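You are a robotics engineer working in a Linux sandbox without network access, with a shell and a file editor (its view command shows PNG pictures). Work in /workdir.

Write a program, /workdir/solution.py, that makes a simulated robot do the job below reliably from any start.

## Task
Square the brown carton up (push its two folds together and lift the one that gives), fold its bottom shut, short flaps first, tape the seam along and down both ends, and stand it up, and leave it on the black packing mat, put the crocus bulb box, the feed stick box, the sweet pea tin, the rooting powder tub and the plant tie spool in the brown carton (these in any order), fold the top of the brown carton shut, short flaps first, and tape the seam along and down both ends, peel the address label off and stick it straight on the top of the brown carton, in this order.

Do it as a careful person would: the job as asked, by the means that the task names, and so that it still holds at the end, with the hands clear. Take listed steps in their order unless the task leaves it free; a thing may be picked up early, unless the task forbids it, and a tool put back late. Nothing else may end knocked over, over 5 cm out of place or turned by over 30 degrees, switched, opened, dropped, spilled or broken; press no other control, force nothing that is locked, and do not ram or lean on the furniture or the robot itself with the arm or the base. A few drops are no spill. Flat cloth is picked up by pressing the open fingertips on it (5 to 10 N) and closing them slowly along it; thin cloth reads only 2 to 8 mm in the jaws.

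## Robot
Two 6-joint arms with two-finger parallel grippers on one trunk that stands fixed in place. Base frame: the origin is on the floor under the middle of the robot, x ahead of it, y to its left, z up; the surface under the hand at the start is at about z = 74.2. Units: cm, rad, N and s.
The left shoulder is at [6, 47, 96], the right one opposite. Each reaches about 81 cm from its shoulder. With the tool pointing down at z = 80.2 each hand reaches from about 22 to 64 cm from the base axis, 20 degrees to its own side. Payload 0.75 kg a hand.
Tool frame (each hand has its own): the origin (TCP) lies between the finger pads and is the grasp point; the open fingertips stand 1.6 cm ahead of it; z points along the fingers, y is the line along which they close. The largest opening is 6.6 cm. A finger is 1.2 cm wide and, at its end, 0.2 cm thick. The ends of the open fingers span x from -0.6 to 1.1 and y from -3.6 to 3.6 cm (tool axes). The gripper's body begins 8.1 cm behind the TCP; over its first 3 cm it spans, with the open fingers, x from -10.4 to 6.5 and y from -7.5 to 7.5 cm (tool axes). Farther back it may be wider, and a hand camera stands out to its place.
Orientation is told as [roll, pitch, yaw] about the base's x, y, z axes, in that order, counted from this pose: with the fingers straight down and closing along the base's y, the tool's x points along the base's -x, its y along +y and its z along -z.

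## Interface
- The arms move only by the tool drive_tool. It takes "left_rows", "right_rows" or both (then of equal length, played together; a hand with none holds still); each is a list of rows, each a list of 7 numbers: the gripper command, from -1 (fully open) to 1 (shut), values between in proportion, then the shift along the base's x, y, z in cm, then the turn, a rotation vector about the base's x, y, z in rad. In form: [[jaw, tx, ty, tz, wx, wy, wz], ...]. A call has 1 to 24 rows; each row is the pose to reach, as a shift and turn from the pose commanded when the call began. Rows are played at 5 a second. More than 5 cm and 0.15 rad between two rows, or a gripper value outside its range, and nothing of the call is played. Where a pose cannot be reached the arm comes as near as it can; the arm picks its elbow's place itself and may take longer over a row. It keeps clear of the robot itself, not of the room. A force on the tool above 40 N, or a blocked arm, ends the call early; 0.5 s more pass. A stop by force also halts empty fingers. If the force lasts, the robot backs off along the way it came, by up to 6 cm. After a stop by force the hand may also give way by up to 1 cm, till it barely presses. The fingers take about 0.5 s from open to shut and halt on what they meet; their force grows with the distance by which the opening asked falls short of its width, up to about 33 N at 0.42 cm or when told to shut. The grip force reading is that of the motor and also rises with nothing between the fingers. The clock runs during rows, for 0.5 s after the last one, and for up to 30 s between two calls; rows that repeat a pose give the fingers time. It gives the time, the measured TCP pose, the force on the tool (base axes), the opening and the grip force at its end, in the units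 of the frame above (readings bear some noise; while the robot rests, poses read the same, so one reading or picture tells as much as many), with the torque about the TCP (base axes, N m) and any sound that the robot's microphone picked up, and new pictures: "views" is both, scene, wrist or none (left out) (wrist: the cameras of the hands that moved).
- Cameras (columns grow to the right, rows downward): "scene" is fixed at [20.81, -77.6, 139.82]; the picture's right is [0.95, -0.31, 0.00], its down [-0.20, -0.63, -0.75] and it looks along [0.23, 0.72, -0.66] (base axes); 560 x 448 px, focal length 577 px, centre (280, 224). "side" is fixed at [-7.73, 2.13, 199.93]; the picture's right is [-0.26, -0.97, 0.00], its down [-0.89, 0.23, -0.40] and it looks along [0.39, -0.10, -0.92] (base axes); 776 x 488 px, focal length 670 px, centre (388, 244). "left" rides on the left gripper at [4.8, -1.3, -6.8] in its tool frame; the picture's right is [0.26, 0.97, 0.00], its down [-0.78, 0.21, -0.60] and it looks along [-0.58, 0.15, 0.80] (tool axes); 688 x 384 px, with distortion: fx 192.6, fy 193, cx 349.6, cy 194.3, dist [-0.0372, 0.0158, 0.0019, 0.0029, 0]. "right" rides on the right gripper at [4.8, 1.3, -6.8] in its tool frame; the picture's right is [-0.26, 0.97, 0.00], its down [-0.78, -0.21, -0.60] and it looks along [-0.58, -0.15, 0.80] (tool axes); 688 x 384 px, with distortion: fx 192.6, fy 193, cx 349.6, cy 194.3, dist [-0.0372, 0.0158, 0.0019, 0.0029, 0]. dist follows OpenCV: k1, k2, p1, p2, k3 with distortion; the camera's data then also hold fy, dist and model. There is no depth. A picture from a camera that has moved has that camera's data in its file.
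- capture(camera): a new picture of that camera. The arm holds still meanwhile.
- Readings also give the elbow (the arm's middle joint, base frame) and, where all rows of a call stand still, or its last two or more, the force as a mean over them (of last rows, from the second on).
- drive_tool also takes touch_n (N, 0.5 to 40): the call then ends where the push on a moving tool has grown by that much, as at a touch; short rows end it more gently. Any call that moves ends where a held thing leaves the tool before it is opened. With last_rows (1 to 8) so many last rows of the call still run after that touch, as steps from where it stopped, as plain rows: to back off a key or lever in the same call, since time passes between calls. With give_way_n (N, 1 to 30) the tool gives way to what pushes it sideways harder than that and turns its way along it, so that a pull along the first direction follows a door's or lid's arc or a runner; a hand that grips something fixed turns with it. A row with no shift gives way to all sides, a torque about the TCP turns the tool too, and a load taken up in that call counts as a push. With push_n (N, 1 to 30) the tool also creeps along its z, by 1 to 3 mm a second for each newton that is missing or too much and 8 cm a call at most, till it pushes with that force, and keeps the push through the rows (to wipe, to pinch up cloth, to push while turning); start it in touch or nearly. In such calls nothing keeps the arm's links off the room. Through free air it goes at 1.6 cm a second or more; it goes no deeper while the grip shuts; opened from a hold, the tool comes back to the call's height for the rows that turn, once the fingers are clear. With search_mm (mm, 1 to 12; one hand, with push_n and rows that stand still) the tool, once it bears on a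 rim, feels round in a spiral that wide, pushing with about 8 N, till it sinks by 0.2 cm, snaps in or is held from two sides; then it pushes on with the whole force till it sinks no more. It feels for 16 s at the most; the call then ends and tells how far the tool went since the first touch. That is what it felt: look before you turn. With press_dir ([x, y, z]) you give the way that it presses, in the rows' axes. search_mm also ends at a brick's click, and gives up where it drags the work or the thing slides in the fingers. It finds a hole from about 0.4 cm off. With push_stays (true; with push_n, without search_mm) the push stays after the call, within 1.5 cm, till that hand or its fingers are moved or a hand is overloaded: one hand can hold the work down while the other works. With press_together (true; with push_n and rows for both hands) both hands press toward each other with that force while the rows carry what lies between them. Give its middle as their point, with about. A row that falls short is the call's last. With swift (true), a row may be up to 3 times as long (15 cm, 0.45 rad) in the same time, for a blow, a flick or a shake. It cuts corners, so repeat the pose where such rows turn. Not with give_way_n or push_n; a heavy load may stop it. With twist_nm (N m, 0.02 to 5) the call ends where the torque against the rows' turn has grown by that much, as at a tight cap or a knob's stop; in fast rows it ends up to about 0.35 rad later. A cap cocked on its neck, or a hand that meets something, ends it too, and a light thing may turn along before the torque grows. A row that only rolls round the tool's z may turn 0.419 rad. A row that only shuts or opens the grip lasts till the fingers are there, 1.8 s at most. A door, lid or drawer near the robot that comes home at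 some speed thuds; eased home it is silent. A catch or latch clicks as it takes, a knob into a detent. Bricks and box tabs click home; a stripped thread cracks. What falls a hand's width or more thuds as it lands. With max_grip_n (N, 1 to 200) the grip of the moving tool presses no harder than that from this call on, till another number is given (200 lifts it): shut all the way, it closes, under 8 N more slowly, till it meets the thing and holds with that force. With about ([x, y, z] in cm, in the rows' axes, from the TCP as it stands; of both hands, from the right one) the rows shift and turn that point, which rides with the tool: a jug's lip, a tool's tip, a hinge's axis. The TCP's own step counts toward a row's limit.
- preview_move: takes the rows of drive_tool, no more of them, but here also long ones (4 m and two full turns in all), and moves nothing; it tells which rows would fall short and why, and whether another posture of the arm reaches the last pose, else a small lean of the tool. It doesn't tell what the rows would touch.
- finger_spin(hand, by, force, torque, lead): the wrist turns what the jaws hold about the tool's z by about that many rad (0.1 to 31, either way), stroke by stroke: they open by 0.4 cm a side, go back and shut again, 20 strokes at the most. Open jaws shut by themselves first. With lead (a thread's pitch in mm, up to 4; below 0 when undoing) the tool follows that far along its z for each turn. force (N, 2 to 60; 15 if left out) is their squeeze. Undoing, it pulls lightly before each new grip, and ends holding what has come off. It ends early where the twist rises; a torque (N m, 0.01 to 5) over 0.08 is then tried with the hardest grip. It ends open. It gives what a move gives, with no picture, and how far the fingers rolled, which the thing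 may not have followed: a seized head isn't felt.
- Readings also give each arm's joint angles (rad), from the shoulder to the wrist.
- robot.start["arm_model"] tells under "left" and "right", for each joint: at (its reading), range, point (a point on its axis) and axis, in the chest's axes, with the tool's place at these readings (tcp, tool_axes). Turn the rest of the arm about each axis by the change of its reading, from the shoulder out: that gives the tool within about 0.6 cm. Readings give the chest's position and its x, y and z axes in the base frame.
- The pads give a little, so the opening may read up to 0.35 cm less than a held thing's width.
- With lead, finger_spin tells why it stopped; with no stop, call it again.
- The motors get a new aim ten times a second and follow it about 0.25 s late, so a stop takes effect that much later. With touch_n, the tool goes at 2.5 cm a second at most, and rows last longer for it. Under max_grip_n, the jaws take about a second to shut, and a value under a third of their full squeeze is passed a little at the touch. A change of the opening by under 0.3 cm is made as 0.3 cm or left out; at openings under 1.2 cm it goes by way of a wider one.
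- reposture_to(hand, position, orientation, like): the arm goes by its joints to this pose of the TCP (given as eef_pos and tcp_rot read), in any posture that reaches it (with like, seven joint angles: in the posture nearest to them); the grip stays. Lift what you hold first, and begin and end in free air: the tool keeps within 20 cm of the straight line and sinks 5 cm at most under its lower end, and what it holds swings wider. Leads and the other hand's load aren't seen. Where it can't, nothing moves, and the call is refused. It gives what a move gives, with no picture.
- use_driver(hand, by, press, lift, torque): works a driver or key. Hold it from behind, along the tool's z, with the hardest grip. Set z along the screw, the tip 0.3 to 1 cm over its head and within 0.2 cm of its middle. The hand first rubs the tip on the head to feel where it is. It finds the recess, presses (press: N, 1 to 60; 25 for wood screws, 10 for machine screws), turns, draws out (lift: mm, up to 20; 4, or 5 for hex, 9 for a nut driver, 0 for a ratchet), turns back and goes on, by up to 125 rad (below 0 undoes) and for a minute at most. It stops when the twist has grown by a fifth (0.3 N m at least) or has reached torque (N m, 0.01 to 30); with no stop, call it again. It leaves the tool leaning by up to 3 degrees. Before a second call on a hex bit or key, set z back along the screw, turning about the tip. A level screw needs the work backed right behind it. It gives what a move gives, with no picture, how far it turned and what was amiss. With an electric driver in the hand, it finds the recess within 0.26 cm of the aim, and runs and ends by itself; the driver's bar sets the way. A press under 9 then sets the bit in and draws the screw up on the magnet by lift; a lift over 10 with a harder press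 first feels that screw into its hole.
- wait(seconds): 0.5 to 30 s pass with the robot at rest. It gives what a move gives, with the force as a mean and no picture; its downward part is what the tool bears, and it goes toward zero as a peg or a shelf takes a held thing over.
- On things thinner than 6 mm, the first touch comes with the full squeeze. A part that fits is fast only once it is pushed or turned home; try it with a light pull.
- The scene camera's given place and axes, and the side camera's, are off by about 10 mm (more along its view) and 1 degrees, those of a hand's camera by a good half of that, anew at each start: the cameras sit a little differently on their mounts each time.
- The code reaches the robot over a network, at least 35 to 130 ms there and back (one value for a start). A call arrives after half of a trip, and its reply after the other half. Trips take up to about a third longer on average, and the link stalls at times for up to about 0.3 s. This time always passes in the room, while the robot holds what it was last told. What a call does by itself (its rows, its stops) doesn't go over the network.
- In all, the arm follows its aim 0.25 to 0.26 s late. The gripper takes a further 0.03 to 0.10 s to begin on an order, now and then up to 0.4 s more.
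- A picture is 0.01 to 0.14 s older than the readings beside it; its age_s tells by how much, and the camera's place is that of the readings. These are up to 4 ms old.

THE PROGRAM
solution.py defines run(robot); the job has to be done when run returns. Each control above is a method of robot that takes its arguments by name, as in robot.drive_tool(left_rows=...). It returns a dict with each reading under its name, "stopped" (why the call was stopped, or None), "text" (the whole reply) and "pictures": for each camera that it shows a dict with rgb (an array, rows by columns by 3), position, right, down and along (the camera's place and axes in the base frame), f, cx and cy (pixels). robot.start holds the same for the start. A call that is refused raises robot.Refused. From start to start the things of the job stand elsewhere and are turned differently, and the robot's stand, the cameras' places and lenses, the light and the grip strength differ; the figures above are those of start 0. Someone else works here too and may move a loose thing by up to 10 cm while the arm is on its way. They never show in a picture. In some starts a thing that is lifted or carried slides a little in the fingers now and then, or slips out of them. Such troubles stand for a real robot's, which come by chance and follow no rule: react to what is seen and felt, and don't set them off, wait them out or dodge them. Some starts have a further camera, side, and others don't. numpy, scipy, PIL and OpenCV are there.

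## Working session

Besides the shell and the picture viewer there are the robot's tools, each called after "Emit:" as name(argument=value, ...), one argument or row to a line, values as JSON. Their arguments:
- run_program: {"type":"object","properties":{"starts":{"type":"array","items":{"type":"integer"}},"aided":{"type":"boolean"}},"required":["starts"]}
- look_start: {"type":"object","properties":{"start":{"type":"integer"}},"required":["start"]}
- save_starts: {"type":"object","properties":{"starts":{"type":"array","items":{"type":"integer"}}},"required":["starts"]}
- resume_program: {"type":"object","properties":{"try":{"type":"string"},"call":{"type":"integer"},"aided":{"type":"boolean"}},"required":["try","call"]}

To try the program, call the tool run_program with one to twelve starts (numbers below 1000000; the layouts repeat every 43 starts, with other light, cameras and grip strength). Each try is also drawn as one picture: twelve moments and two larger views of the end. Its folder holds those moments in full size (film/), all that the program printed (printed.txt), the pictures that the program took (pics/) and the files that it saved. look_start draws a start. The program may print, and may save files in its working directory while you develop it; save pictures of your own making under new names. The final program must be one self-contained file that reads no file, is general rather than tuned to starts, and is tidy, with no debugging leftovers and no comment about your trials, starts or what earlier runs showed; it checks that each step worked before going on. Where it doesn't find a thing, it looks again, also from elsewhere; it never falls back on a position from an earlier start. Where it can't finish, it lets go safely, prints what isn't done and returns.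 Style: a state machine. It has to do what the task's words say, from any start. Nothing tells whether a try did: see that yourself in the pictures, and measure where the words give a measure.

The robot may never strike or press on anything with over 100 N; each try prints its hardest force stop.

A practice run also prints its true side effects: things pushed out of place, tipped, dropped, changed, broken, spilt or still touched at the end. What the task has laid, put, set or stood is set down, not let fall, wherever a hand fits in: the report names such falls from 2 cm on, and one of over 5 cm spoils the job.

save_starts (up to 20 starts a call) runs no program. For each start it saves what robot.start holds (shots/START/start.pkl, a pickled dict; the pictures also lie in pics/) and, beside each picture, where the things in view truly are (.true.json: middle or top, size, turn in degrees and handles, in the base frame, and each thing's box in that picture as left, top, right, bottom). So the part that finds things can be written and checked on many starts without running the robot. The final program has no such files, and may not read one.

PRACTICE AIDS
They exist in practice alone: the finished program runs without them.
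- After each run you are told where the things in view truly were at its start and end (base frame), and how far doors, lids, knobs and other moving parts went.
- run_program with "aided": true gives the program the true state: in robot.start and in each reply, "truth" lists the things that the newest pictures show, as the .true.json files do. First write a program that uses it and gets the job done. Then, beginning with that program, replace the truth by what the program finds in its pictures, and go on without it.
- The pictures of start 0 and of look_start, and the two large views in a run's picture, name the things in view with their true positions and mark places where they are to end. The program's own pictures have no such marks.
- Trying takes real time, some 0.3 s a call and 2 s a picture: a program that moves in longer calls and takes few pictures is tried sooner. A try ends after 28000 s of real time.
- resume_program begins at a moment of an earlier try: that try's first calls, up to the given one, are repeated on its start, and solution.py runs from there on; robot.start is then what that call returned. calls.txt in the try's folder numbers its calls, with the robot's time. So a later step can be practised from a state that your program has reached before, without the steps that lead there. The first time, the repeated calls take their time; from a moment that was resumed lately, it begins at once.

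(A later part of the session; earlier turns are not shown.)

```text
truly, at the start (base frame, cm): brown carton middle [43.5, -14.5, 74.4], turned -90.0 degrees; black packing mat top [43.5, -22.0, 74.2], turned 90.0 degrees; crocus bulb box middle [36.0, 7.0, 76.0], turned -87.0 degrees; brown carton inside top [39.0, -14.5, 82.0], turned -90.0 degrees; feed stick box middle [44.6, 16.6, 75.2], turned 74.0 degrees; sweet pea tin middle [60.1, 10.6, 75.1], turned 23.0 degrees; rooting powder tub middle [37.4, 16.3, 76.0], turned 176.0 degrees; plant tie spool middle [48.0, 5.6, 76.0], turned 43.0 degrees; address label middle [66.5, -32.0, 81.5], turned -90.0 degrees; hanging planter middle [62.0, 26.0, 121.1], turned 90.0 degrees; brown carton left bottom flap middle [35.0, -11.0, 75.0], turned to 0.0 degrees (shut 90.0, open 0.0); brown carton front bottom flap middle [34.6, -14.5, 74.4], turned to 0.0 degrees (shut 90.0, open 0.0); brown carton back bottom flap middle [34.6, -29.5, 75.3], turned to 0.0 degrees (shut 90.0, open 0.0); brown carton left wall middle [43.5, -11.0, 75.0], turned to 2.0 degrees (shut 90.0, open 0.0); brown carton back wall middle [43.5, -29.5, 75.3], turned to 178.0 degrees (shut 90.0, open 0.0); brown carton left top flap middle [52.0, -11.0, 75.0], turned to 0.0 degrees (shut 90.0, open 0.0)
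truly, at the end (base frame, cm): brown carton middle [44.1, -18.4, 79.4], turned -164.0 degrees; black packing mat top [43.5, -22.0, 74.2], turned 90.0 degrees; address label middle [41.7, -11.1, 84.7], turned -73.0 degrees; brown carton right top flap middle [34.5, -13.0, 83.8], turned to 94.1 degrees (shut 90.0, open 0.0); brown carton front top flap middle [43.0, -14.7, 84.5], turned to 90.3 degrees (shut 90.0, open 0.0); brown carton back top flap middle [40.2, -7.5, 84.5], turned to 90.4 degrees (shut 90.0, open 0.0); brown carton right wall middle [30.9, -14.3, 79.4], turned to 87.4 degrees (shut 90.0, open 0.0); brown carton left top flap middle [48.7, -9.2, 83.9], turned to 93.7 degrees (shut 90.0, open 0.0); brown carton back wall middle [39.1, -3.8, 79.4], turned to 92.6 degrees (shut 90.0, open 0.0); hanging planter middle [62.0, 26.0, 121.1], turned 90.0 degrees; brown carton left wall middle [52.3, -7.9, 79.4], turned to 87.4 degrees (shut 90.0, open 0.0); red tape gun middle [48.1, -50.6, 76.9], turned 4.0 degrees; leaflet middle [77.9, -3.0, 87.3], turned -90.0 degrees; label feeder middle [69.1, -32.0, 77.7], turned -90.0 degrees
truly, parts that move: brown carton left bottom flap turns from 90 (shut) to 0 (open) degrees: 0 at the start, 0 to 157.4 on the way, 89.7 at the end; brown carton front bottom flap turns from 90 (shut) to 0 (open) degrees: 0 at the start, 0 to 90.4 on the way, 90 at the end; brown carton back bottom flap turns from 90 (shut) to 0 (open) degrees: 0 at the start, -2.5 to 90.5 on the way, 90 at the end; brown carton left wall turns from 90 (shut) to 0 (open) degrees: 2 at the start, 2 to 135 on the way, 87.4 at the end; brown carton back wall turns from 90 (shut) to 0 (open) degrees: 178 at the start, 45 to 178 on the way, 92.6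 at the end; brown carton left top flap turns from 90 (shut) to 0 (open) degrees: 0 at the start, -1.1 to 157.8 on the way, 93.7 at the end; brown carton back top flap turns from 90 (shut) to 0 (open) degrees: 0 at the start, -72.2 to 90.4 on the way, 90.4 at the end; brown carton front top flap turns from 90 (shut) to 0 (open) degrees: 0 at the start, -72.9 to 90.4 on the way, 90.3 at the end
make_room: the rooting powder tub has moved
pack: the rooting powder tub has moved
seal: the tape does not catch
seal: the tape does not catch
seal: the tape does not catch
seal: the tape gun sits askew in the hand

start 147: the program ran to its end; ended at 1217 s after 692 calls; force stops 0; side effects: none; picture: runs/209_start147/film.png
truly, at the start (base frame, cm): brown carton middle [37.6, -15.1, 74.4], turned -87.0 degrees; black packing mat top [43.5, -17.0, 74.2], turned 90.0 degrees; crocus bulb box middle [37.7, 21.1, 76.0], turned -90.0 degrees; brown carton inside top [33.1, -15.3, 82.0], turned -87.0 degrees; feed stick box middle [53.7, 15.9, 75.2], turned -87.0 degrees; sweet pea tin middle [33.1, 8.0, 75.2], turned 76.0 degrees; rooting powder tub middle [62.7, 11.5, 76.0], turned -163.0 degrees; plant tie spool middle [60.3, -6.4, 76.1], turned 158.0 degrees; address label middle [69.7, -31.1, 81.5], turned -91.0 degrees; brown carton back wall middle [38.4, -30.0, 75.3], turned to 178.0 degrees (shut 90.0, open 0.0); brown carton back bottom flap middle [29.5, -30.5, 75.3], turned to 0.0 degrees (shut 90.0, open 0.0); brown carton front bottom flap middle [28.7, -15.6, 74.4], turned to 0.0 degrees (shut 90.0, open 0.0); brown carton left wall middle [37.4, -11.6, 75.0], turned to 2.0 degrees (shut 90.0, open 0.0); brown carton left bottom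 flap middle [28.9, -12.0, 75.0], turned to 0.0 degrees (shut 90.0, open 0.0); brown carton back top flap middle [47.3, -29.5, 75.3], turned to 0.0 degrees (shut 90.0, open 0.0); brown carton front top flap middle [46.4, -14.6, 74.4], turned to 0.0 degrees (shut 90.0, open 0.0)
truly, at the end (base frame, cm): brown carton middle [45.2, -13.4, 79.4], turned -164.0 degrees; black packing mat top [43.5, -17.0, 74.2], turned 90.0 degrees; address label middle [42.8, -6.1, 84.7], turned -74.0 degrees; brown carton right top flap middle [35.7, -7.9, 84.0], turned to 91.8 degrees (shut 90.0, open 0.0); brown carton front top flap middle [44.2, -9.7, 84.5], turned to 90.3 degrees (shut 90.0, open 0.0); brown carton back top flap middle [41.5, -2.5, 84.5], turned to 90.3 degrees (shut 90.0, open 0.0); brown carton right wall middle [32.1, -9.1, 79.4], turned to 87.5 degrees (shut 90.0, open 0.0); brown carton back wall middle [40.5, 1.2, 79.4], turned to 92.5 degrees (shut 90.0, open 0.0); brown carton left top flap middle [50.0, -4.3, 83.8], turned to 95.0 degrees (shut 90.0, open 0.0); hanging planter middle [62.0, 31.0, 121.1], turned 90.0 degrees; brown carton left wall middle [53.6, -3.1, 79.4], turned to 87.5 degrees (shut 90.0, open 0.0); leaflet middle [77.9, 2.0, 87.3], turned -90.0 degrees; red tape gun middle [45.0, -49.0, 76.9], turned 11.0 degrees
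truly, parts that move: brown carton back wall turns from 90 (shut) to 0 (open) degrees: 178 at the start, 45.3 to 178 on the way, 92.5 at the end; brown carton back bottom flap turns from 90 (shut) to 0 (open) degrees: 0 at the start, -2.2 to 90.5 on the way, 90 at the end; brown carton front bottom flap turns from 90 (shut) to 0 (open) degrees: 0 at the start, -1.5 to 90.5 on the way, 90 at the end; brown carton left wall turns from 90 (shut) to 0 (open) degrees: 2 at the start, 2 to 134.7 on the way, 87.5 at the end; brown carton left bottom flap turns from 90 (shut) to 0 (open) degrees: 0 at the start, 0 to 158.6 on the way, 89.7 at the end; brown carton back top flap turns from 90 (shut) to 0 (open) degrees: 0 at the start, -71.4 to 90.4 on the way, 90.3 at the end; brown carton front top flap turns from 90 (shut) to 0 (open) degrees: 0 at the start, -69.1 to 90.4 on the way, 90.3 at the end; brown carton left top flap turns from 90 (shut) to 0 (open) degrees: 0 at the start, 0 to 159.5 on the way, 95 at the end

start 148: the program ran to its end; ended at 1361 s after 782 calls; force stops 5, the hardest at 50 N; side effects: none; picture: runs/209_start148/film.png
truly, at the start (base frame, cm): brown carton middle [38.5, -14.5, 74.4], turned -90.0 degrees; black packing mat top [38.5, -22.0, 74.2], turned 90.0 degrees; crocus bulb box middle [38.4, 2.7, 76.1], turned -5.0 degrees; brown carton inside top [34.0, -14.5, 82.0], turned -90.0 degrees; feed stick box middle [41.9, 13.3, 75.2], turned 29.0 degrees; sweet pea tin middle [54.9, 10.0, 75.1], turned -132.0 degrees; rooting powder tub middle [58.0, -13.9, 76.0], turned 23.0 degrees; plant tie spool middle [49.9, 1.5, 76.1], turned -15.0 degrees; address label middle [61.5, -32.0, 81.5], turned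 -90.0 degrees; brown carton back wall middle [38.5, -29.5, 75.3], turned to 178.0 degrees (shut 90.0, open 0.0); brown carton back bottom flap middle [29.6, -29.5, 75.3], turned to 0.0 degrees (shut 90.0, open 0.0); brown carton front bottom flap middle [29.6, -14.5, 74.4], turned to 0.0 degrees (shut 90.0, open 0.0); brown carton left wall middle [38.5, -11.0, 75.0], turned to 2.0 degrees (shut 90.0, open 0.0); brown carton left bottom flap middle [30.0, -11.0, 75.0], turned to 0.0 degrees (shut 90.0, open 0.0); brown carton right wall middle [38.5, -33.0, 74.6], turned to 2.0 degrees (shut 90.0, open 0.0); brown carton right bottom flap middle [30.0, -33.0, 74.6], turned to -0.0 degrees (shut 90.0, open 0.0)
truly, at the end (base frame, cm): brown carton middle [30.4, -24.2, 79.4], turned 130.0 degrees; black packing mat top [38.5, -22.0, 74.2], turned 90.0 degrees; crocus bulb box middle [33.1, -21.5, 76.9], turned 132.0 degrees; feed stick box middle [38.2, -16.5, 76.1], turned 130.0 degrees; sweet pea tin middle [38.1, -16.6, 78.4], turned -51.0 degrees; rooting powder tub middle [34.1, -21.0, 80.9], turned -103.0 degrees; plant tie spool middle [38.9, -17.0, 81.5], turned 180.0 degrees; address label middle [61.5, -32.0, 81.5], turned -90.0 degrees; brown carton front top flap middle [32.8, -22.2, 86.8], turned to 53.3 degrees (shut 90.0, open 0.0); red tape gun middle [42.9, -50.6, 76.9], turned 4.0 degrees; brown carton left top flap middle [40.7, -24.7, 83.8], turned to 94.3 degrees (shut 90.0, open 0.0); hanging planter middle [57.0, 26.0, 121.1], turned 90.0 degrees; brown carton left wall middle [43.3, -27.5, 79.4], turned to 87.4 degrees (shut 90.0, open 0.0); tube plug middle [49.6, 49.4, 74.7], turned -90.0 degrees; brown carton left bottom flap middle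 [40.7, -24.7, 74.7], turned to 89.7 degrees (shut 90.0, open 0.0); brown carton back top flap middle [41.3, -14.2, 88.3], turned to 8.4 degrees (shut 90.0, open 0.0)
truly, parts that move: brown carton back wall turns from 90 (shut) to 0 (open) degrees: 178 at the start, 45 to 178 on the way, 92.6 at the end; brown carton back bottom flap turns from 90 (shut) to 0 (open) degrees: 0 at the start, -5 to 90.5 on the way, 90 at the end; brown carton front bottom flap turns from 90 (shut) to 0 (open) degrees: 0 at the start, -0.2 to 90.4 on the way, 90.3 at the end; brown carton left wall turns from 90 (shut) to 0 (open) degrees: 2 at the start, 2 to 135 on the way, 87.4 at the end; brown carton left bottom flap turns from 90 (shut) to 0 (open) degrees: 0 at the start, 0 to 158.5 on the way, 89.7 at the end; brown carton right wall turns from 90 (shut) to 0 (open) degrees: 2 at the start, 2 to 135 on the way, 87.4 at the end; brown carton right bottom flap turns from 90 (shut) to 0 (open) degrees: -0 at the start, -0 to 159.1 on the way, 89.7 at the end; brown carton front top flap turns from 90 (shut) to 0 (open) degrees: 0 at the start, -66.8 to 90.5 on the way, 53.3 at the end
seal: a long flap seems to have sprung up
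seal: the tape does not catch
seal: the tape does not catch
seal: an arm was stopped (stopped in row 19 (left hand): the force on the tool passed its limit at 50 N (the readings are from after the stop) (hand on the other arm); the commanded pose is now the measured one)
seal: an arm was stopped (stopped in row 19 (left hand): the force on the tool passed its limit at 49 N (the readings are from after the stop) (hand on the other arm); the commanded pose is now the measured one)
seal: an arm was stopped (stopped in row 19 (left hand): the force on the tool passed its limit at 48 N (the readings are from after the stop) (hand on the other arm); the commanded pose is now the measured one)
seal: an arm was stopped (stopped in row 19 (left hand): the force on the tool passed its limit at 46 N (the readings are from after the stop) (hand on the other arm); the commanded pose is now the measured one)
seal: an arm was stopped (stopped in row 19 (left hand): the force on the tool passed its limit at 45 N (the readings are from after the stop) (hand on the other arm); the commanded pose is now the measured one)
Not done: seal and all after it (it did not work in 8 tries).

start 149: the program ran to its end; ended at 1386 s after 797 calls; force stops 0; side effects: none; picture: runs/209_start149/film.png
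truly, at the start (base frame, cm): brown carton middle [42.8, -13.8, 74.4], turned -78.0 degrees; black packing mat top [43.5, -17.0, 74.2], turned 90.0 degrees; crocus bulb box middle [32.8, 11.7, 76.0], turned 79.0 degrees; brown carton inside top [38.4, -14.7, 82.0], turned -78.0 degrees; feed stick box middle [43.9, 15.0, 75.2], turned -80.0 degrees; sweet pea tin middle [53.0, 11.2, 75.1], turned -16.0 degrees; rooting powder tub middle [62.2, 14.6, 76.0], turned 170.0 degrees; plant tie spool middle [60.7, -7.4, 76.1], turned -65.0 degrees; address label middle [67.1, -27.1, 81.5], turned -87.0 degrees; hanging planter middle [62.0, 31.0, 121.1], turned 90.0 degrees; brown carton front bottom flap middle [34.1, -15.7, 74.4], turned to 0.0 degrees (shut 90.0, open 0.0); brown carton left bottom flap middle [33.7, -12.2, 75.0], turned to 0.0 degrees (shut 90.0, open 0.0); brown carton back bottom flap middle [37.3, -30.3, 75.3], turned to 0.0 degrees (shut 90.0, open 0.0); brown carton left wall middle [42.0, -10.3, 75.0], turned to 2.0 degrees (shut 90.0, open 0.0); brown carton back wall middle [46.0, -28.4, 75.3], turned to 178.0 degrees (shut 90.0, open 0.0); brown carton right bottom flap middle [38.5, -33.7, 74.6], turned to -0.0 degrees (shut 90.0, open 0.0)
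truly, at the end (base frame, cm): brown carton middle [44.8, -13.1, 79.4], turned -165.0 degrees; black packing mat top [43.5, -17.0, 74.2], turned 90.0 degrees; address label middle [42.7, -5.6, 84.7], turned -75.0 degrees; brown carton right top flap middle [35.4, -7.5, 84.1], turned to 90.0 degrees (shut 90.0, open 0.0); brown carton front top flap middle [43.8, -9.4, 84.5], turned to 90.3 degrees (shut 90.0, open 0.0); brown carton back top flap middle [41.2, -2.1, 84.5], turned to 90.3 degrees (shut 90.0, open 0.0); brown carton right wall middle [31.7, -8.6, 79.4], turned to 87.4 degrees (shut 90.0, open 0.0); brown carton left top flap middle [49.7, -4.0, 83.9], turned to 93.1 degrees (shut 90.0, open 0.0); brown carton back wall middle [40.2, 1.6, 79.4], turned to 92.6 degrees (shut 90.0, open 0.0); hanging planter middle [62.0, 31.0, 121.1], turned 90.0 degrees; brown carton left wall middle [53.3, -2.9, 79.4], turned to 87.4 degrees (shut 90.0, open 0.0); label feeder middle [69.7, -27.0, 77.7], turned -87.0 degrees; leaflet middle [77.9, 2.0, 87.3], turned -90.0 degrees; red tape gun middle [53.1, -46.2, 76.9], turned -2.0 degrees
truly, parts that move: brown carton front bottom flap turns from 90 (shut) to 0 (open) degrees: 0 at the start, 0 to 90.5 on the way, 90.3 at the end; brown carton left bottom flap turns from 90 (shut) to 0 (open) degrees: 0 at the start, 0 to 160.8 on the way, 89.7 at the end; brown carton back bottom flap turns from 90 (shut) to 0 (open) degrees: 0 at the start, -1.3 to 90.5 on the way, 90 at the end; brown carton left wall turns from 90 (shut) to 0 (open) degrees: 2 at the start, 2 to 135 on the way, 87.4 at the end; brown carton back wall turns from 90 (shut) to 0 (open) degrees: 178 at the start, 45 to 178 on the way, 92.6 at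 the end; brown carton right bottom flap turns from 90 (shut) to 0 (open) degrees: -0 at the start, -0 to 159 on the way, 89.7 at the end; brown carton right wall turns from 90 (shut) to 0 (open) degrees: 2 at the start, 2 to 135 on the way, 87.4 at the end; brown carton left top flap turns from 90 (shut) to 0 (open) degrees: 0 at the start, 0 to 159.1 on the way, 93.1 at the end
square_up: a finger slipped over a fold

start 150: the program ran to its end; ended at 1231 s after 695 calls; force stops 0; side effects: none; picture: runs/209_start150/film.png
truly, at the start (base frame, cm): brown carton middle [38.5, 0.5, 74.4], turned -90.0 degrees; black packing mat top [38.5, -7.0, 74.2], turned 90.0 degrees; crocus bulb box middle [33.4, 27.2, 76.0], turned -89.0 degrees; brown carton inside top [34.0, 0.5, 82.0], turned -90.0 degrees; feed stick box middle [42.5, 24.8, 75.2], turned -70.0 degrees; sweet pea tin middle [54.4, 19.2, 75.1], turned -37.0 degrees; rooting powder tub middle [56.6, 27.4, 76.0], turned -85.0 degrees; plant tie spool middle [56.5, 3.4, 76.0], turned 29.0 degrees; address label middle [61.5, -17.0, 81.5], turned -90.0 degrees; brown carton back bottom flap middle [29.6, -14.5, 75.3], turned to 0.0 degrees (shut 90.0, open 0.0); brown carton back wall middle [38.5, -14.5, 75.3], turned to 178.0 degrees (shut 90.0, open 0.0); brown carton left wall middle [38.5, 4.0, 75.0], turned to 2.0 degrees (shut 90.0, open 0.0); brown carton front bottom flap middle [29.6, 0.5, 74.4], turned to 0.0 degrees (shut 90.0, open 0.0); brown carton left bottom flap middle [30.0, 4.0, 75.0], turned to 0.0 degrees (shut 90.0, open 0.0); hanging planter middle [57.0, 41.0, 121.1], turned 90.0 degrees; brown carton back top flap middle [47.4, -14.5, 75.3], turned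 to 0.0 degrees (shut 90.0, open 0.0)
truly, at the end (base frame, cm): brown carton middle [43.2, -3.0, 79.4], turned -165.0 degrees; address label middle [40.9, 4.1, 84.7], turned -75.0 degrees; brown carton right top flap middle [33.8, 2.6, 84.0], turned to 91.1 degrees (shut 90.0, open 0.0); brown carton front top flap middle [42.2, 0.7, 84.5], turned to 90.3 degrees (shut 90.0, open 0.0); brown carton back top flap middle [39.7, 8.0, 84.5], turned to 90.3 degrees (shut 90.0, open 0.0); brown carton right wall middle [30.1, 1.5, 79.4], turned to 87.5 degrees (shut 90.0, open 0.0); brown carton left top flap middle [48.1, 6.1, 83.9], turned to 92.8 degrees (shut 90.0, open 0.0); brown carton back wall middle [38.7, 11.7, 79.4], turned to 92.5 degrees (shut 90.0, open 0.0); brown carton left wall middle [51.8, 7.2, 79.4], turned to 87.5 degrees (shut 90.0, open 0.0); hanging planter middle [57.0, 41.0, 121.1], turned 90.0 degrees; label feeder middle [64.1, -17.0, 77.7], turned -90.0 degrees; red tape gun middle [42.8, -36.4, 76.9], turned 4.0 degrees
truly, parts that move: brown carton back bottom flap turns from 90 (shut) to 0 (open) degrees: 0 at the start, -1.7 to 90.5 on the way, 90 at the end; brown carton back wall turns from 90 (shut) to 0 (open) degrees: 178 at the start, 45 to 178 on the way, 92.5 at the end; brown carton left wall turns from 90 (shut) to 0 (open) degrees: 2 at the start, 2 to 135 on the way, 87.5 at the end; brown carton front bottom flap turns from 90 (shut) to 0 (open) degrees: 0 at the start, 0 to 90.5 on the way, 90 at the end; brown carton left bottom flap turns from 90 (shut) to 0 (open) degrees: 0 at the start, 0 to 159.1 on the way, 89.7 at the end; brown carton back top flap turns from 90 (shut) to 0 (open) degrees: 0 at the start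, -70.1 to 90.4 on the way, 90.3 at the end; brown carton left top flap turns from 90 (shut) to 0 (open) degrees: 0 at the start, -0.2 to 155.7 on the way, 92.8 at the end; brown carton right bottom flap turns from 90 (shut) to 0 (open) degrees: -0 at the start, -0 to 157.5 on the way, 89.7 at the end
seal: an arm was stopped (out of reach)

start 151: the program ran to its end; ended at 1418 s after 793 calls; force stops 0; side effects: none; picture: runs/209_start151/film.png
truly, at the start (base frame, cm): brown carton middle [39.0, -18.5, 74.4], turned -77.0 degrees; black packing mat top [43.5, -22.0, 74.2], turned 90.0 degrees; crocus bulb box middle [35.1, 5.3, 76.1], turned 107.0 degrees; brown carton inside top [34.7, -19.5, 82.0], turned -77.0 degrees; feed stick box middle [43.7, 9.3, 75.2], turned 100.0 degrees; sweet pea tin middle [41.7, 21.9, 75.1], turned -169.0 degrees; rooting powder tub middle [55.5, 11.0, 76.0], turned -141.0 degrees; plant tie spool middle [63.8, 11.4, 76.0], turned -11.0 degrees; address label middle [68.7, -32.5, 81.5], turned -97.0 degrees; brown carton back bottom flap middle [33.8, -35.1, 75.3], turned to 0.0 degrees (shut 90.0, open 0.0); brown carton back wall middle [42.5, -33.1, 75.3], turned to 178.0 degrees (shut 90.0, open 0.0); brown carton front bottom flap middle [30.4, -20.5, 74.4], turned to 0.0 degrees (shut 90.0, open 0.0); brown carton left bottom flap middle [30.0, -17.0, 75.0], turned to 0.0 degrees (shut 90.0, open 0.0); brown carton left wall middle [38.2, -15.1, 75.0], turned to 2.0 degrees (shut 90.0, open 0.0); brown carton back top flap middle [51.1, -31.0, 75.3], turned to 0.0 degrees (shut 90.0, open 0.0); brown carton front top flap middle [47.7, -16.4, 74.4], turned to 0.0 degrees (shut 90.0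, open 0.0)
truly, at the end (base frame, cm): brown carton middle [45.2, -18.2, 79.4], turned -165.0 degrees; black packing mat top [43.5, -22.0, 74.2], turned 90.0 degrees; address label middle [43.0, -11.1, 84.7], turned -74.0 degrees; brown carton right top flap middle [35.7, -12.8, 83.9], turned to 92.7 degrees (shut 90.0, open 0.0); brown carton front top flap middle [44.2, -14.6, 84.5], turned to 90.4 degrees (shut 90.0, open 0.0); brown carton back top flap middle [41.6, -7.3, 84.5], turned to 90.4 degrees (shut 90.0, open 0.0); brown carton right wall middle [32.1, -13.9, 79.4], turned to 87.8 degrees (shut 90.0, open 0.0); brown carton left top flap middle [50.0, -9.1, 83.8], turned to 95.4 degrees (shut 90.0, open 0.0); brown carton back wall middle [40.5, -3.6, 79.4], turned to 92.2 degrees (shut 90.0, open 0.0); hanging planter middle [62.0, 26.0, 121.1], turned 90.0 degrees; brown carton left wall middle [53.6, -7.9, 79.4], turned to 87.8 degrees (shut 90.0, open 0.0); leaflet middle [77.9, -3.0, 87.3], turned -90.0 degrees; red tape gun middle [49.3, -52.5, 76.9], turned -6.0 degrees
truly, parts that move: brown carton back bottom flap turns from 90 (shut) to 0 (open) degrees: 0 at the start, -2.6 to 90.6 on the way, 90 at the end; brown carton back wall turns from 90 (shut) to 0 (open) degrees: 178 at the start, 45 to 178 on the way, 92.2 at the end; brown carton front bottom flap turns from 90 (shut) to 0 (open) degrees: 0 at the start, 0 to 90.5 on the way, 90 at the end; brown carton left bottom flap turns from 90 (shut) to 0 (open) degrees: 0 at the start, 0 to 158.3 on the way, 89.7 at the end; brown carton left wall turns from 90 (shut) to 0 (open) degrees: 2 at the start, 2 to 135 on the way, 87.8 at the end; brown carton back top flap turns from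 90 (shut) to 0 (open) degrees: 0 at the start, -71.7 to 90.4 on the way, 90.4 at the end; brown carton front top flap turns from 90 (shut) to 0 (open) degrees: 0 at the start, -69.9 to 90.5 on the way, 90.4 at the end; brown carton left top flap turns from 90 (shut) to 0 (open) degrees: 0 at the start, -0.9 to 160.4 on the way, 95.4 at the end
pack: the crocus bulb box has moved
seal: the tape gun sits askew in the hand
seal: an arm was stopped (out of reach)
```

View /workdir/runs/209_start148/film.png

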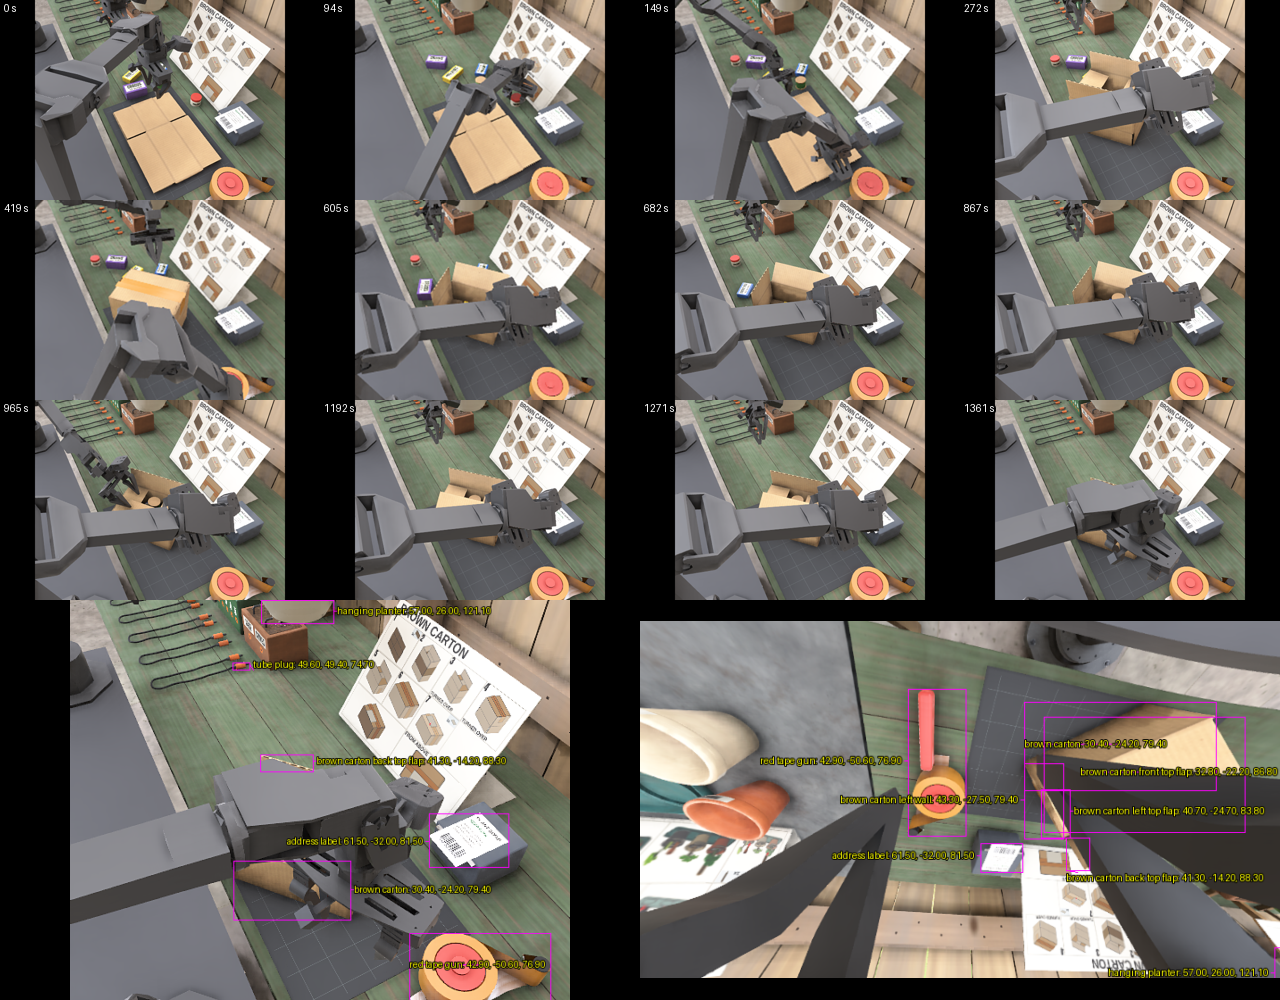

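```bash
cd /workdir; sed -n 395,440p src/70_job.py; sed -n 292,320p src/70_job.py; ls runs/209_start148/pics | grep png | tail -60 | tr '\n' ' '; cat src/30_routes.py
```

```text
    def fold_long_flaps(self):
        """Push the flaps down in turn, the other hand steadying the carton; then the left one holds both."""
        robot, left, right, carton = self.robot, self.left, self.right, self.carton
        e, n = carton.e, carton.n
        tools = {left: leaning(0.64 * n - 0.77 * e, 50, -0.77 * n - 0.64 * e) @ about(Z, -20), right: leaning(-n, 24, -n)}
        first = {left: carton.flaps[2], right: carton.flaps[3]}

        def on_flap(arm, angle, force=0.0, up=0.0, back=0.0, lever=5.8):
            out, late = -SIGN[arm.side] * n, np.clip((angle - 40) / 45, 0, 1)
            along, lever = (3.7, lever - 0.2 * late) if arm is right else (0.5 - 0.8 * late, lever - 0.7 * late)
            place = (carton.at(along, 0, 0.35 + up) + (7.7 + back) * out
                     + lever * (Z * cos(angle) - out * sin(angle)) + 0.5 * (out * cos(angle) + Z * sin(angle)))
            return place, tools[arm], -force * (out * cos(angle - 20 + 20 * late) + Z * sin(angle - 20 + 20 * late))

        def pushing(arm):
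            forces = (2, 6, 7, 12) if arm is right else (2, 8, 9, 12)
            return [(angle, np.interp(angle, (first[arm], max(first[arm], 0) + 15, 60, 90), forces))
                    for angle in np.linspace(first[arm], 90, 16)]

        def steadying(force=0.0, back=0.0):
            return on_flap(left, first[left], 0, 0, back, 2)[0] + e, tools[left], -force * n

        robot.travel({arm: Goal(*on_flap(arm, first[arm] - 10, 0, 3, 3)[:2], opening)
                      for arm, opening in ((right, FULL_WIDTH), (left, 0))})
        robot.move_both(lambda arm: [steadying(0, 2) if arm is left else on_flap(right, first[right], 0, 0, 2)])
        robot.move_both(lambda arm: [steadying(force * np.interp(angle, (30, 85), (0.7, 0.15))) if arm is left else
                                     on_flap(right, angle, force) for angle, force in [(first[right], 0)] + pushing(right)],
                        touching=True)
        dbg('right down')
        carton.pose[:2] += n[:2] * np.clip((left.at - left.wanted) @ n, -2.5, 2.5)
        robot.move(left, steadying(0, 1), on_flap(left, first[left], 0, 0, 1),
                   *[on_flap(left, *step) for step in pushing(left)], touching=True)
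        dbg('down')
        easing = (88, 8), (86, 4), (80, 0), (70, 0, 0.5), (60, 0, 1, 1), (50, 0, 2, 2)
        robot.move(left, *[on_flap(left, *step) for step in easing])
        robot.move(left, (carton.at(-5, 2, 7), leaning(-e, 48, -Z)), opening=FULL_WIDTH)
        robot.move(left, (carton.at(-5, 1, 3), None, -2 * Z), (carton.at(-5, 0, 0.55), None, -16 * Z), step=1, touching=True)
        robot.move(right, (None, None, ZERO), (right.wanted + 5 * Z - 3 * n,))
        dbg('held')
        carton.flaps[:] = 90
        self.note(carton)

    def turn_over(self):
        """Take the carton by two opposite corners, roll it over in the air and stand it on its taped bottom."""
        robot, carton = self.robot, self.carton

    def slide_carton(self, end):
        """Take the carton between both hands and slide it to a pose (x, y, yaw)."""
        robot, carton = self.robot, self.carton
        start = carton.pose[:3]

        def on_wall(arm, share, force=0.0, out=0.0, up=0.0):
            x, y, yaw = start + (end - start) * [share ** 2, share ** 2, share * (2 - share)]
            along, side = azimuth(yaw), azimuth(yaw - 90 * SIGN[arm.side])
            lean = np.interp(yaw, (CLOSING_YAW, 15), (34, 18))
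            return (vec(x, y, carton.rim - 2.5 + up) + (8.4 + out) * side - 4 * along,
                    leaning(unit(side - along), lean, side) if arm is self.left else leaning(side, 26, side), -force * side)

        robot.travel({arm: Goal(*on_wall(arm, 0, 0, 3, 4)[:2], 0 if arm is self.left else FULL_WIDTH) for arm in robot.arms})
        steps = ([(0, 0, 2.5, 1), (0, 0, 0.7), (0, 2)] + [(share, 10) for share in np.linspace(0, 1, 14)]
                 + [(1, 2), (1, 0, 1), (1, 0, 3, 1), (1, 0, 5, 6)])
        robot.move_both(lambda arm: [on_wall(arm, *step) for step in steps], touching=True, step=9)
        carton.pose[:3] = end
        self.note(carton)
        self.locate(carton)
        check(norm((carton.pose[:3] - end) * [0.8, 1, 0.2]) < 3.5, 'the carton did not slide along')

    def straighten(self):
        """Look at the carton, and bring it back in line with its spot if it has been shoved aside or askew."""
        carton, across = self.carton, azimuth(CLOSING_YAW + 90)
        self.locate(carton)
        in_line = vec(*(carton.at() + across * ((self.spot - carton.at()) @ across))[:2], CLOSING_YAW)
        if norm((carton.pose[:3] - in_line) * [1, 1, 0.33]) > 3.2:
            self.slide_carton(in_line)
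534_side.png 544_left.png 545_right.png 546_scene.png 547_side.png 557_left.png 558_right.png 559_scene.png 560_side.png 570_right.png 571_scene.png 572_side.png 583_left.png 584_right.png 585_scene.png 586_side.png 596_right.png 597_scene.png 598_side.png 602_right.png 615_left.png 649_right.png 656_left.png 657_right.png 658_scene.png 659_side.png 669_right.png 670_scene.png 671_side.png 675_right.png 686_left.png 720_right.png 727_left.png 728_right.png 729_scene.png 730_side.png 735_left.png 736_right.png 737_scene.png 738_side.png 752_left.png 753_right.png 754_scene.png 755_side.png 769_left.png 770_right.png 771_scene.png 772_side.png 776_left.png 777_right.png 778_scene.png 779_side.png 793_left.png 794_right.png 795_scene.png 796_side.png 810_left.png 811_right.png 812_scene.png 813_side.png # ---------------------------------------------------------------------------- routes

BODY_BALLS = np.array([[x, y, -9.8, 1.8] for x in (-2, 2) for y in (-5.9, -3, 0, 3, 5.9)]
                      + [[-5.3, 0, -11.5, 2.6], [-8, 1, -11, 2.6], [-8, -1, -11, 2.6], [4.6, 0, -8.6, 2.1],
                         [0, 0, -13, 3.2], [0, 0, -16.5, 3.2], [0, 0, -20, 3.6]])
CUBE = np.array([[x, y, z] for x in (-.5, .5) for y in (-.5, .5) for z in (-.5, .5)])
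FINGER_BALLS = np.array([[0, .2, 1, .7], [-.1, .55, -.8, 1.1], [-.3, 1, -3.2, 1.7], [-.5, 1.4, -6.2, 2.2]])


class Solid:
    """A box or cylinder to keep clear of."""

    def __init__(self, centre, size, axes=np.eye(3), round=False):
        self.centre, self.half, self.axes, self.round = vec(*centre), vec(*size) / 2, axes, round

    def corners(self, spare=0.0):
        return self.centre + (2 * CUBE * (self.half + spare)) @ self.axes.T

    def distance(self, points):
        p = np.abs((points - self.centre) @ self.axes)
        d = p - self.half
        if self.round:
            d = np.stack([np.hypot(p[..., 0], p[..., 1]) - self.half[0], d[..., 2]], -1)
        return np.linalg.norm(np.maximum(d, 0), axis=-1) + np.minimum(d.max(-1), 0)


class Solids(list):
    def distance(self, points):
        return np.min([solid.distance(points) for solid in self], 0)


def hand_balls(opening):
    """Balls (x, y, z, radius) that cover the hand, in tool axes."""
    finger = FINGER_BALLS + [0, opening / 2, 0, 0]
    return np.vstack([finger, finger * [1, -1, 1, 1], BODY_BALLS])


def arm_balls(linkage, q, hand):
    """Balls that cover the hand and the arm at joint angles q."""
    p, tool, _, (shoulder, _, elbow, wrist, _, _) = linkage.chain(q)
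    shares = np.linspace(0, 1, 7)[1:, None]
    links = np.vstack([wrist + (elbow - wrist) * shares, elbow + (shoulder - elbow) * shares[:4]])
    return np.vstack([np.c_[p + hand[:, :3] @ tool.T, hand[:, 3]], np.c_[links, np.full(len(links), 3.6)]])


def ball_gap(a, b):
    """The least distance between the balls a, or each set of them, and the balls b."""
    return (np.linalg.norm(a[..., None, :3] - b[:, :3], axis=-1) - a[..., 3:] - b[:, 3]).min((-2, -1))


class Planner:
    """Finds a way for one arm between solids and past the other arm."""

    def __init__(self, linkage, hand, solids, other_arm):
        self.linkage, self.hand, self.solids, self.other_arm = linkage, hand, solids, other_arm
        self.ends, self.gap, self.slope = [], 0.0, 0.0

    def clearance(self, way):
        """For each posture, its distance from each solid and, last, from the other arm."""
        balls = np.array([arm_balls(self.linkage, q, self.hand) for q in way])
        gaps = [(solid.distance(balls[..., :3]) - balls[..., 3]).min(1) for solid in self.solids]
        return np.array(gaps + [ball_gap(balls, self.other_arm) - 1.0]).T

    def is_clear(self, way):
        """A way must keep the gap, but may close in on something as it nears an end that lies close to it."""
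        if way is None:
            return False
        places = np.array([self.linkage.forward(q)[0] for q in way])
        needs = [gaps + self.slope * np.linalg.norm(places - place, axis=1)[:, None] for place, gaps in self.ends]
        return (self.clearance(way) > np.minimum(self.gap, np.min(needs, 0))).all()

    def straight(self, start, end):
        a, b, way = self.linkage.forward(start), self.linkage.forward(end), [start]
        count = int(max(norm(b[0] - a[0]) / 2, norm(rotvec_of(b[1] @ a[1].T)) / 0.08)) + 1
        for share in np.arange(1, count + 1) / count:
            q = self.linkage.inverse(*between(a, b, share), way[-1])
            if margin(q) < 0.04 or q[4] * np.sign(start[4]) < 0.2 or np.abs(q - way[-1]).max() > 0.25:
                return None
            way.append(q)
        return np.array(way) if np.abs(way[-1] - end).max() < 0.01 else None

    def leg(self, start, end):
        """A clear way that is straight for the hand or else for the joints, or None."""
        way = self.straight(start, end)
        if self.is_clear(way):
            return way
        way = np.linspace(start, end, int(np.abs((end - start) * [1, 1, 1, .5, .6, .4]).max() / 0.05) + 2)
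        return way if self.is_clear(way) else None

    def route(self, start, end):
        """Postures from start to end, with ample room if there is such a way."""
        self.ends = [(self.linkage.forward(q)[0], self.clearance([q])[0] - 0.15) for q in (start, end)]
        check(self.ends[1][1][-1] > -1.5, 'the other arm is in the way')
        for self.gap, self.slope, attempts in ((4, 0.3, 60), (2.5, 0.15, 120), (1.5, 0, 800)):
            way = self.arch(start, end)
            way = self.search(start, end, attempts) if way is None else way
            if way is not None:
                return way
        raise Unreachable('an arm finds no way')

    def arch(self, start, end):
        """The lowest clear way that goes up, across and down, or None."""
        def lift(q, height):
            p, tool = self.linkage.forward(q)
            top = self.linkage.posture(p + height * Z, tool, np.sign(q[4])) if height else q
            return None if top is None else self.leg(q, top) if height else q[None]

        ups, downs = ([(height, lift(q, height)) for height in (0, 5, 10, 16)] for q in (start, end))
        for (_, up), (_, down) in sorted(product(ups, downs), key=lambda pair: pair[0][0] + pair[1][0]):
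            across = None if up is None or down is None else self.leg(up[-1], down[-1])
            if across is not None:
                return np.vstack([up[:-1], across, down[-2::-1]])

    def search(self, start, end, attempts):
        """A clear way found by growing two trees toward each other, or None."""
        rng, trees, found = np.random.default_rng(0), [[start[None]], [end[None]]], []
        for attempt in range(attempts):
            tree, other = trees[attempt % 2], trees[1 - attempt % 2]
            stem = tree[rng.integers(len(tree))]
            share = rng.uniform(0, 0.6) * (rng.random() < 0.7)
            p, tool = self.linkage.forward(stem[-1] + share * (other[0][0] - stem[-1]))
            q = self.linkage.posture(p + (rng.normal(size=3) + 0.8 * Z) * rng.uniform(2, 9),
                                     rotation(rng.normal(size=3) * 0.15) @ tool, np.sign(start[4]))
            twig = self.leg(stem[-1], q) if q is not None and self.is_clear([q]) else None
            if twig is None:
                continue
            tree.append(np.vstack([stem, twig[1:]]))
            for far in (other[0], min(other, key=lambda branch: norm(branch[-1] - q))):
                bridge = self.leg(q, far[-1])
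                if bridge is not None:
                    way = np.vstack([tree[-1], bridge[1:], far[-2::-1]])
                    found.append(way[::-1] if attempt % 2 else way)
                    break
            if len(found) >= 4:
                break
        if not found:
            return None
        way = min(found, key=len)
        for _ in range(12):
            i, j = sorted(rng.integers(len(way), size=2))
            cut = self.leg(way[i], way[j]) if j > i + 3 else None
            if cut is not None and len(cut) <= j - i:
                way = np.vstack([way[:i], cut, way[j + 1:]])
        return way


def timed(linkage, way, speed):
    """Space the postures of a way one row apart, with a gentle start and end."""
    poses = [linkage.forward(q) for q in way]
    times = np.r_[0, np.cumsum([max(norm(b[0] - a[0]) / 4.0, norm(rotvec_of(b[1] @ a[1].T)) / 0.125,
                                    np.abs(change).max() / 0.16) / speed
                                for a, b, change in zip(poses, poses[1:], np.diff(way, axis=0))])]
    pace = np.r_[0.5, np.ones(int(times[-1])), 0.6, 0.25]
    return [vec(*(np.interp(t, times, way[:, joint]) for joint in range(6)))
            for t in np.cumsum(pace) / pace.sum() * times[-1]]
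```

```bash
cd /workdir; python3 - <<'EOF'
import cv2,numpy as np
d='runs/209_start148/pics/'
names=['586_side','598_side','615_left','659_side','671_side','686_left','730_side','738_side','755_side']
ims=[cv2.resize(cv2.imread(d+n+'.png'),(620,380)) for n in names]
for im,n in zip(ims,names): cv2.putText(im,n,(5,20),0,0.7,(0,255,255),2)
cv2.imwrite('tmp/a.png',np.vstack([np.hstack(ims[i:i+3]) for i in (0,3,6)]))
EOF
sed -n 583,760p runs/209_start148/calls.txt | awk '{printf "%s:%s%s ", $1,$2,substr($4,1,1)}'
```

```text
583:1006.3d 584:1007.1d 585:1008.5d 586:1009.4d 587:1010.4d 588:1011.4d 589:1012.4d 590:1013.4d 591:1014.4d 592:1015.4d 593:1016.4d 594:1017.3d 595:1019.5d 596:1020.9d 597:1021.7d 598:1024.0d 599:1026.4d 600:1027.8d 601:1033.2d 602:1035.2d 603:1036.5d 604:1037.7d 605:1038.9d 606:1040.5d 607:1040.6c 608:1042.4d 609:1046.3r 610:1050.0d 611:1050.8r 612:1051.7r 613:1056.0d 614:1056.1c 615:1056.2c 616:1056.2c 617:1056.3c 618:1060.5d 619:1061.7d 620:1065.7d 621:1070.1d 622:1072.3d 623:1076.1d 624:1078.5d 625:1080.1d 626:1082.9d 627:1083.0c 628:1083.1c 629:1083.2c 630:1086.4d 631:1090.4r 632:1092.0d 633:1092.1c 634:1093.8d 635:1095.4d 636:1096.6d 637:1102.0d 638:1104.2d 639:1105.2d 640:1107.9d 641:1109.1d 642:1110.1d 643:1112.3d 644:1112.4c 645:1115.6d 646:1116.4d 647:1117.8d 648:1118.6d 649:1119.4d 650:1120.2d 651:1120.9d 652:1121.7d 653:1122.5d 654:1123.3d 655:1124.5d 656:1125.5d 657:1126.5d 658:1127.4d 659:1128.4d 660:1129.4d 661:1130.4d 662:1131.4d 663:1132.4d 664:1133.3d 665:1135.5d 666:1136.9d 667:1137.7d 668:1139.9d 669:1142.3d 670:1143.7d 671:1149.1d 672:1151.2d 673:1152.6d 674:1153.8d 675:1155.0d 676:1156.6d 677:1156.6c 678:1158.4d 679:1162.4r 680:1166.1d 681:1166.9r 682:1167.7r 683:1172.0d 684:1172.1c 685:1172.2c 686:1172.2c 687:1172.3c 688:1179.6d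 689:1180.3d 690:1185.8d 691:1191.3d 692:1191.3c 693:1191.4c 694:1191.5c 695:1191.6c 696:1195.7d 697:1197.0d 698:1201.0d 699:1205.5d 700:1206.7d 701:1207.5d 702:1209.7d 703:1210.5d 704:1212.2d 705:1216.5d 706:1217.3r 707:1218.1r 708:1222.0d 709:1222.1c 710:1222.2c 711:1222.3c 712:1222.4c 713:1226.4d 714:1227.5d 715:1231.6d 716:1236.1d 717:1237.3d 718:1238.0d 719:1240.3d 720:1241.0d 721:1242.6d 722:1246.9d 723:1247.8r 724:1248.6r 725:1252.5d 726:1252.6c 727:1252.7c 728:1252.8c 729:1252.8c 730:1259.3d 731:1264.7d 732:1270.5d 733:1270.6c 734:1270.7c 735:1270.7c 736:1270.8c 737:1274.9d 738:1276.1d 739:1280.1d 740:1284.7d 741:1286.0d 742:1286.7d 743:1288.9d 744:1289.7d 745:1291.3d 746:1295.8d 747:1296.7r 748:1297.5r 749:1302.1d 750:1302.2c 751:1302.3c 752:1302.4c 753:1302.5c 754:1306.5d 755:1307.9d 756:1311.9d 757:1316.5d 758:1317.7d 759:1318.5d 760:1320.7d 
```

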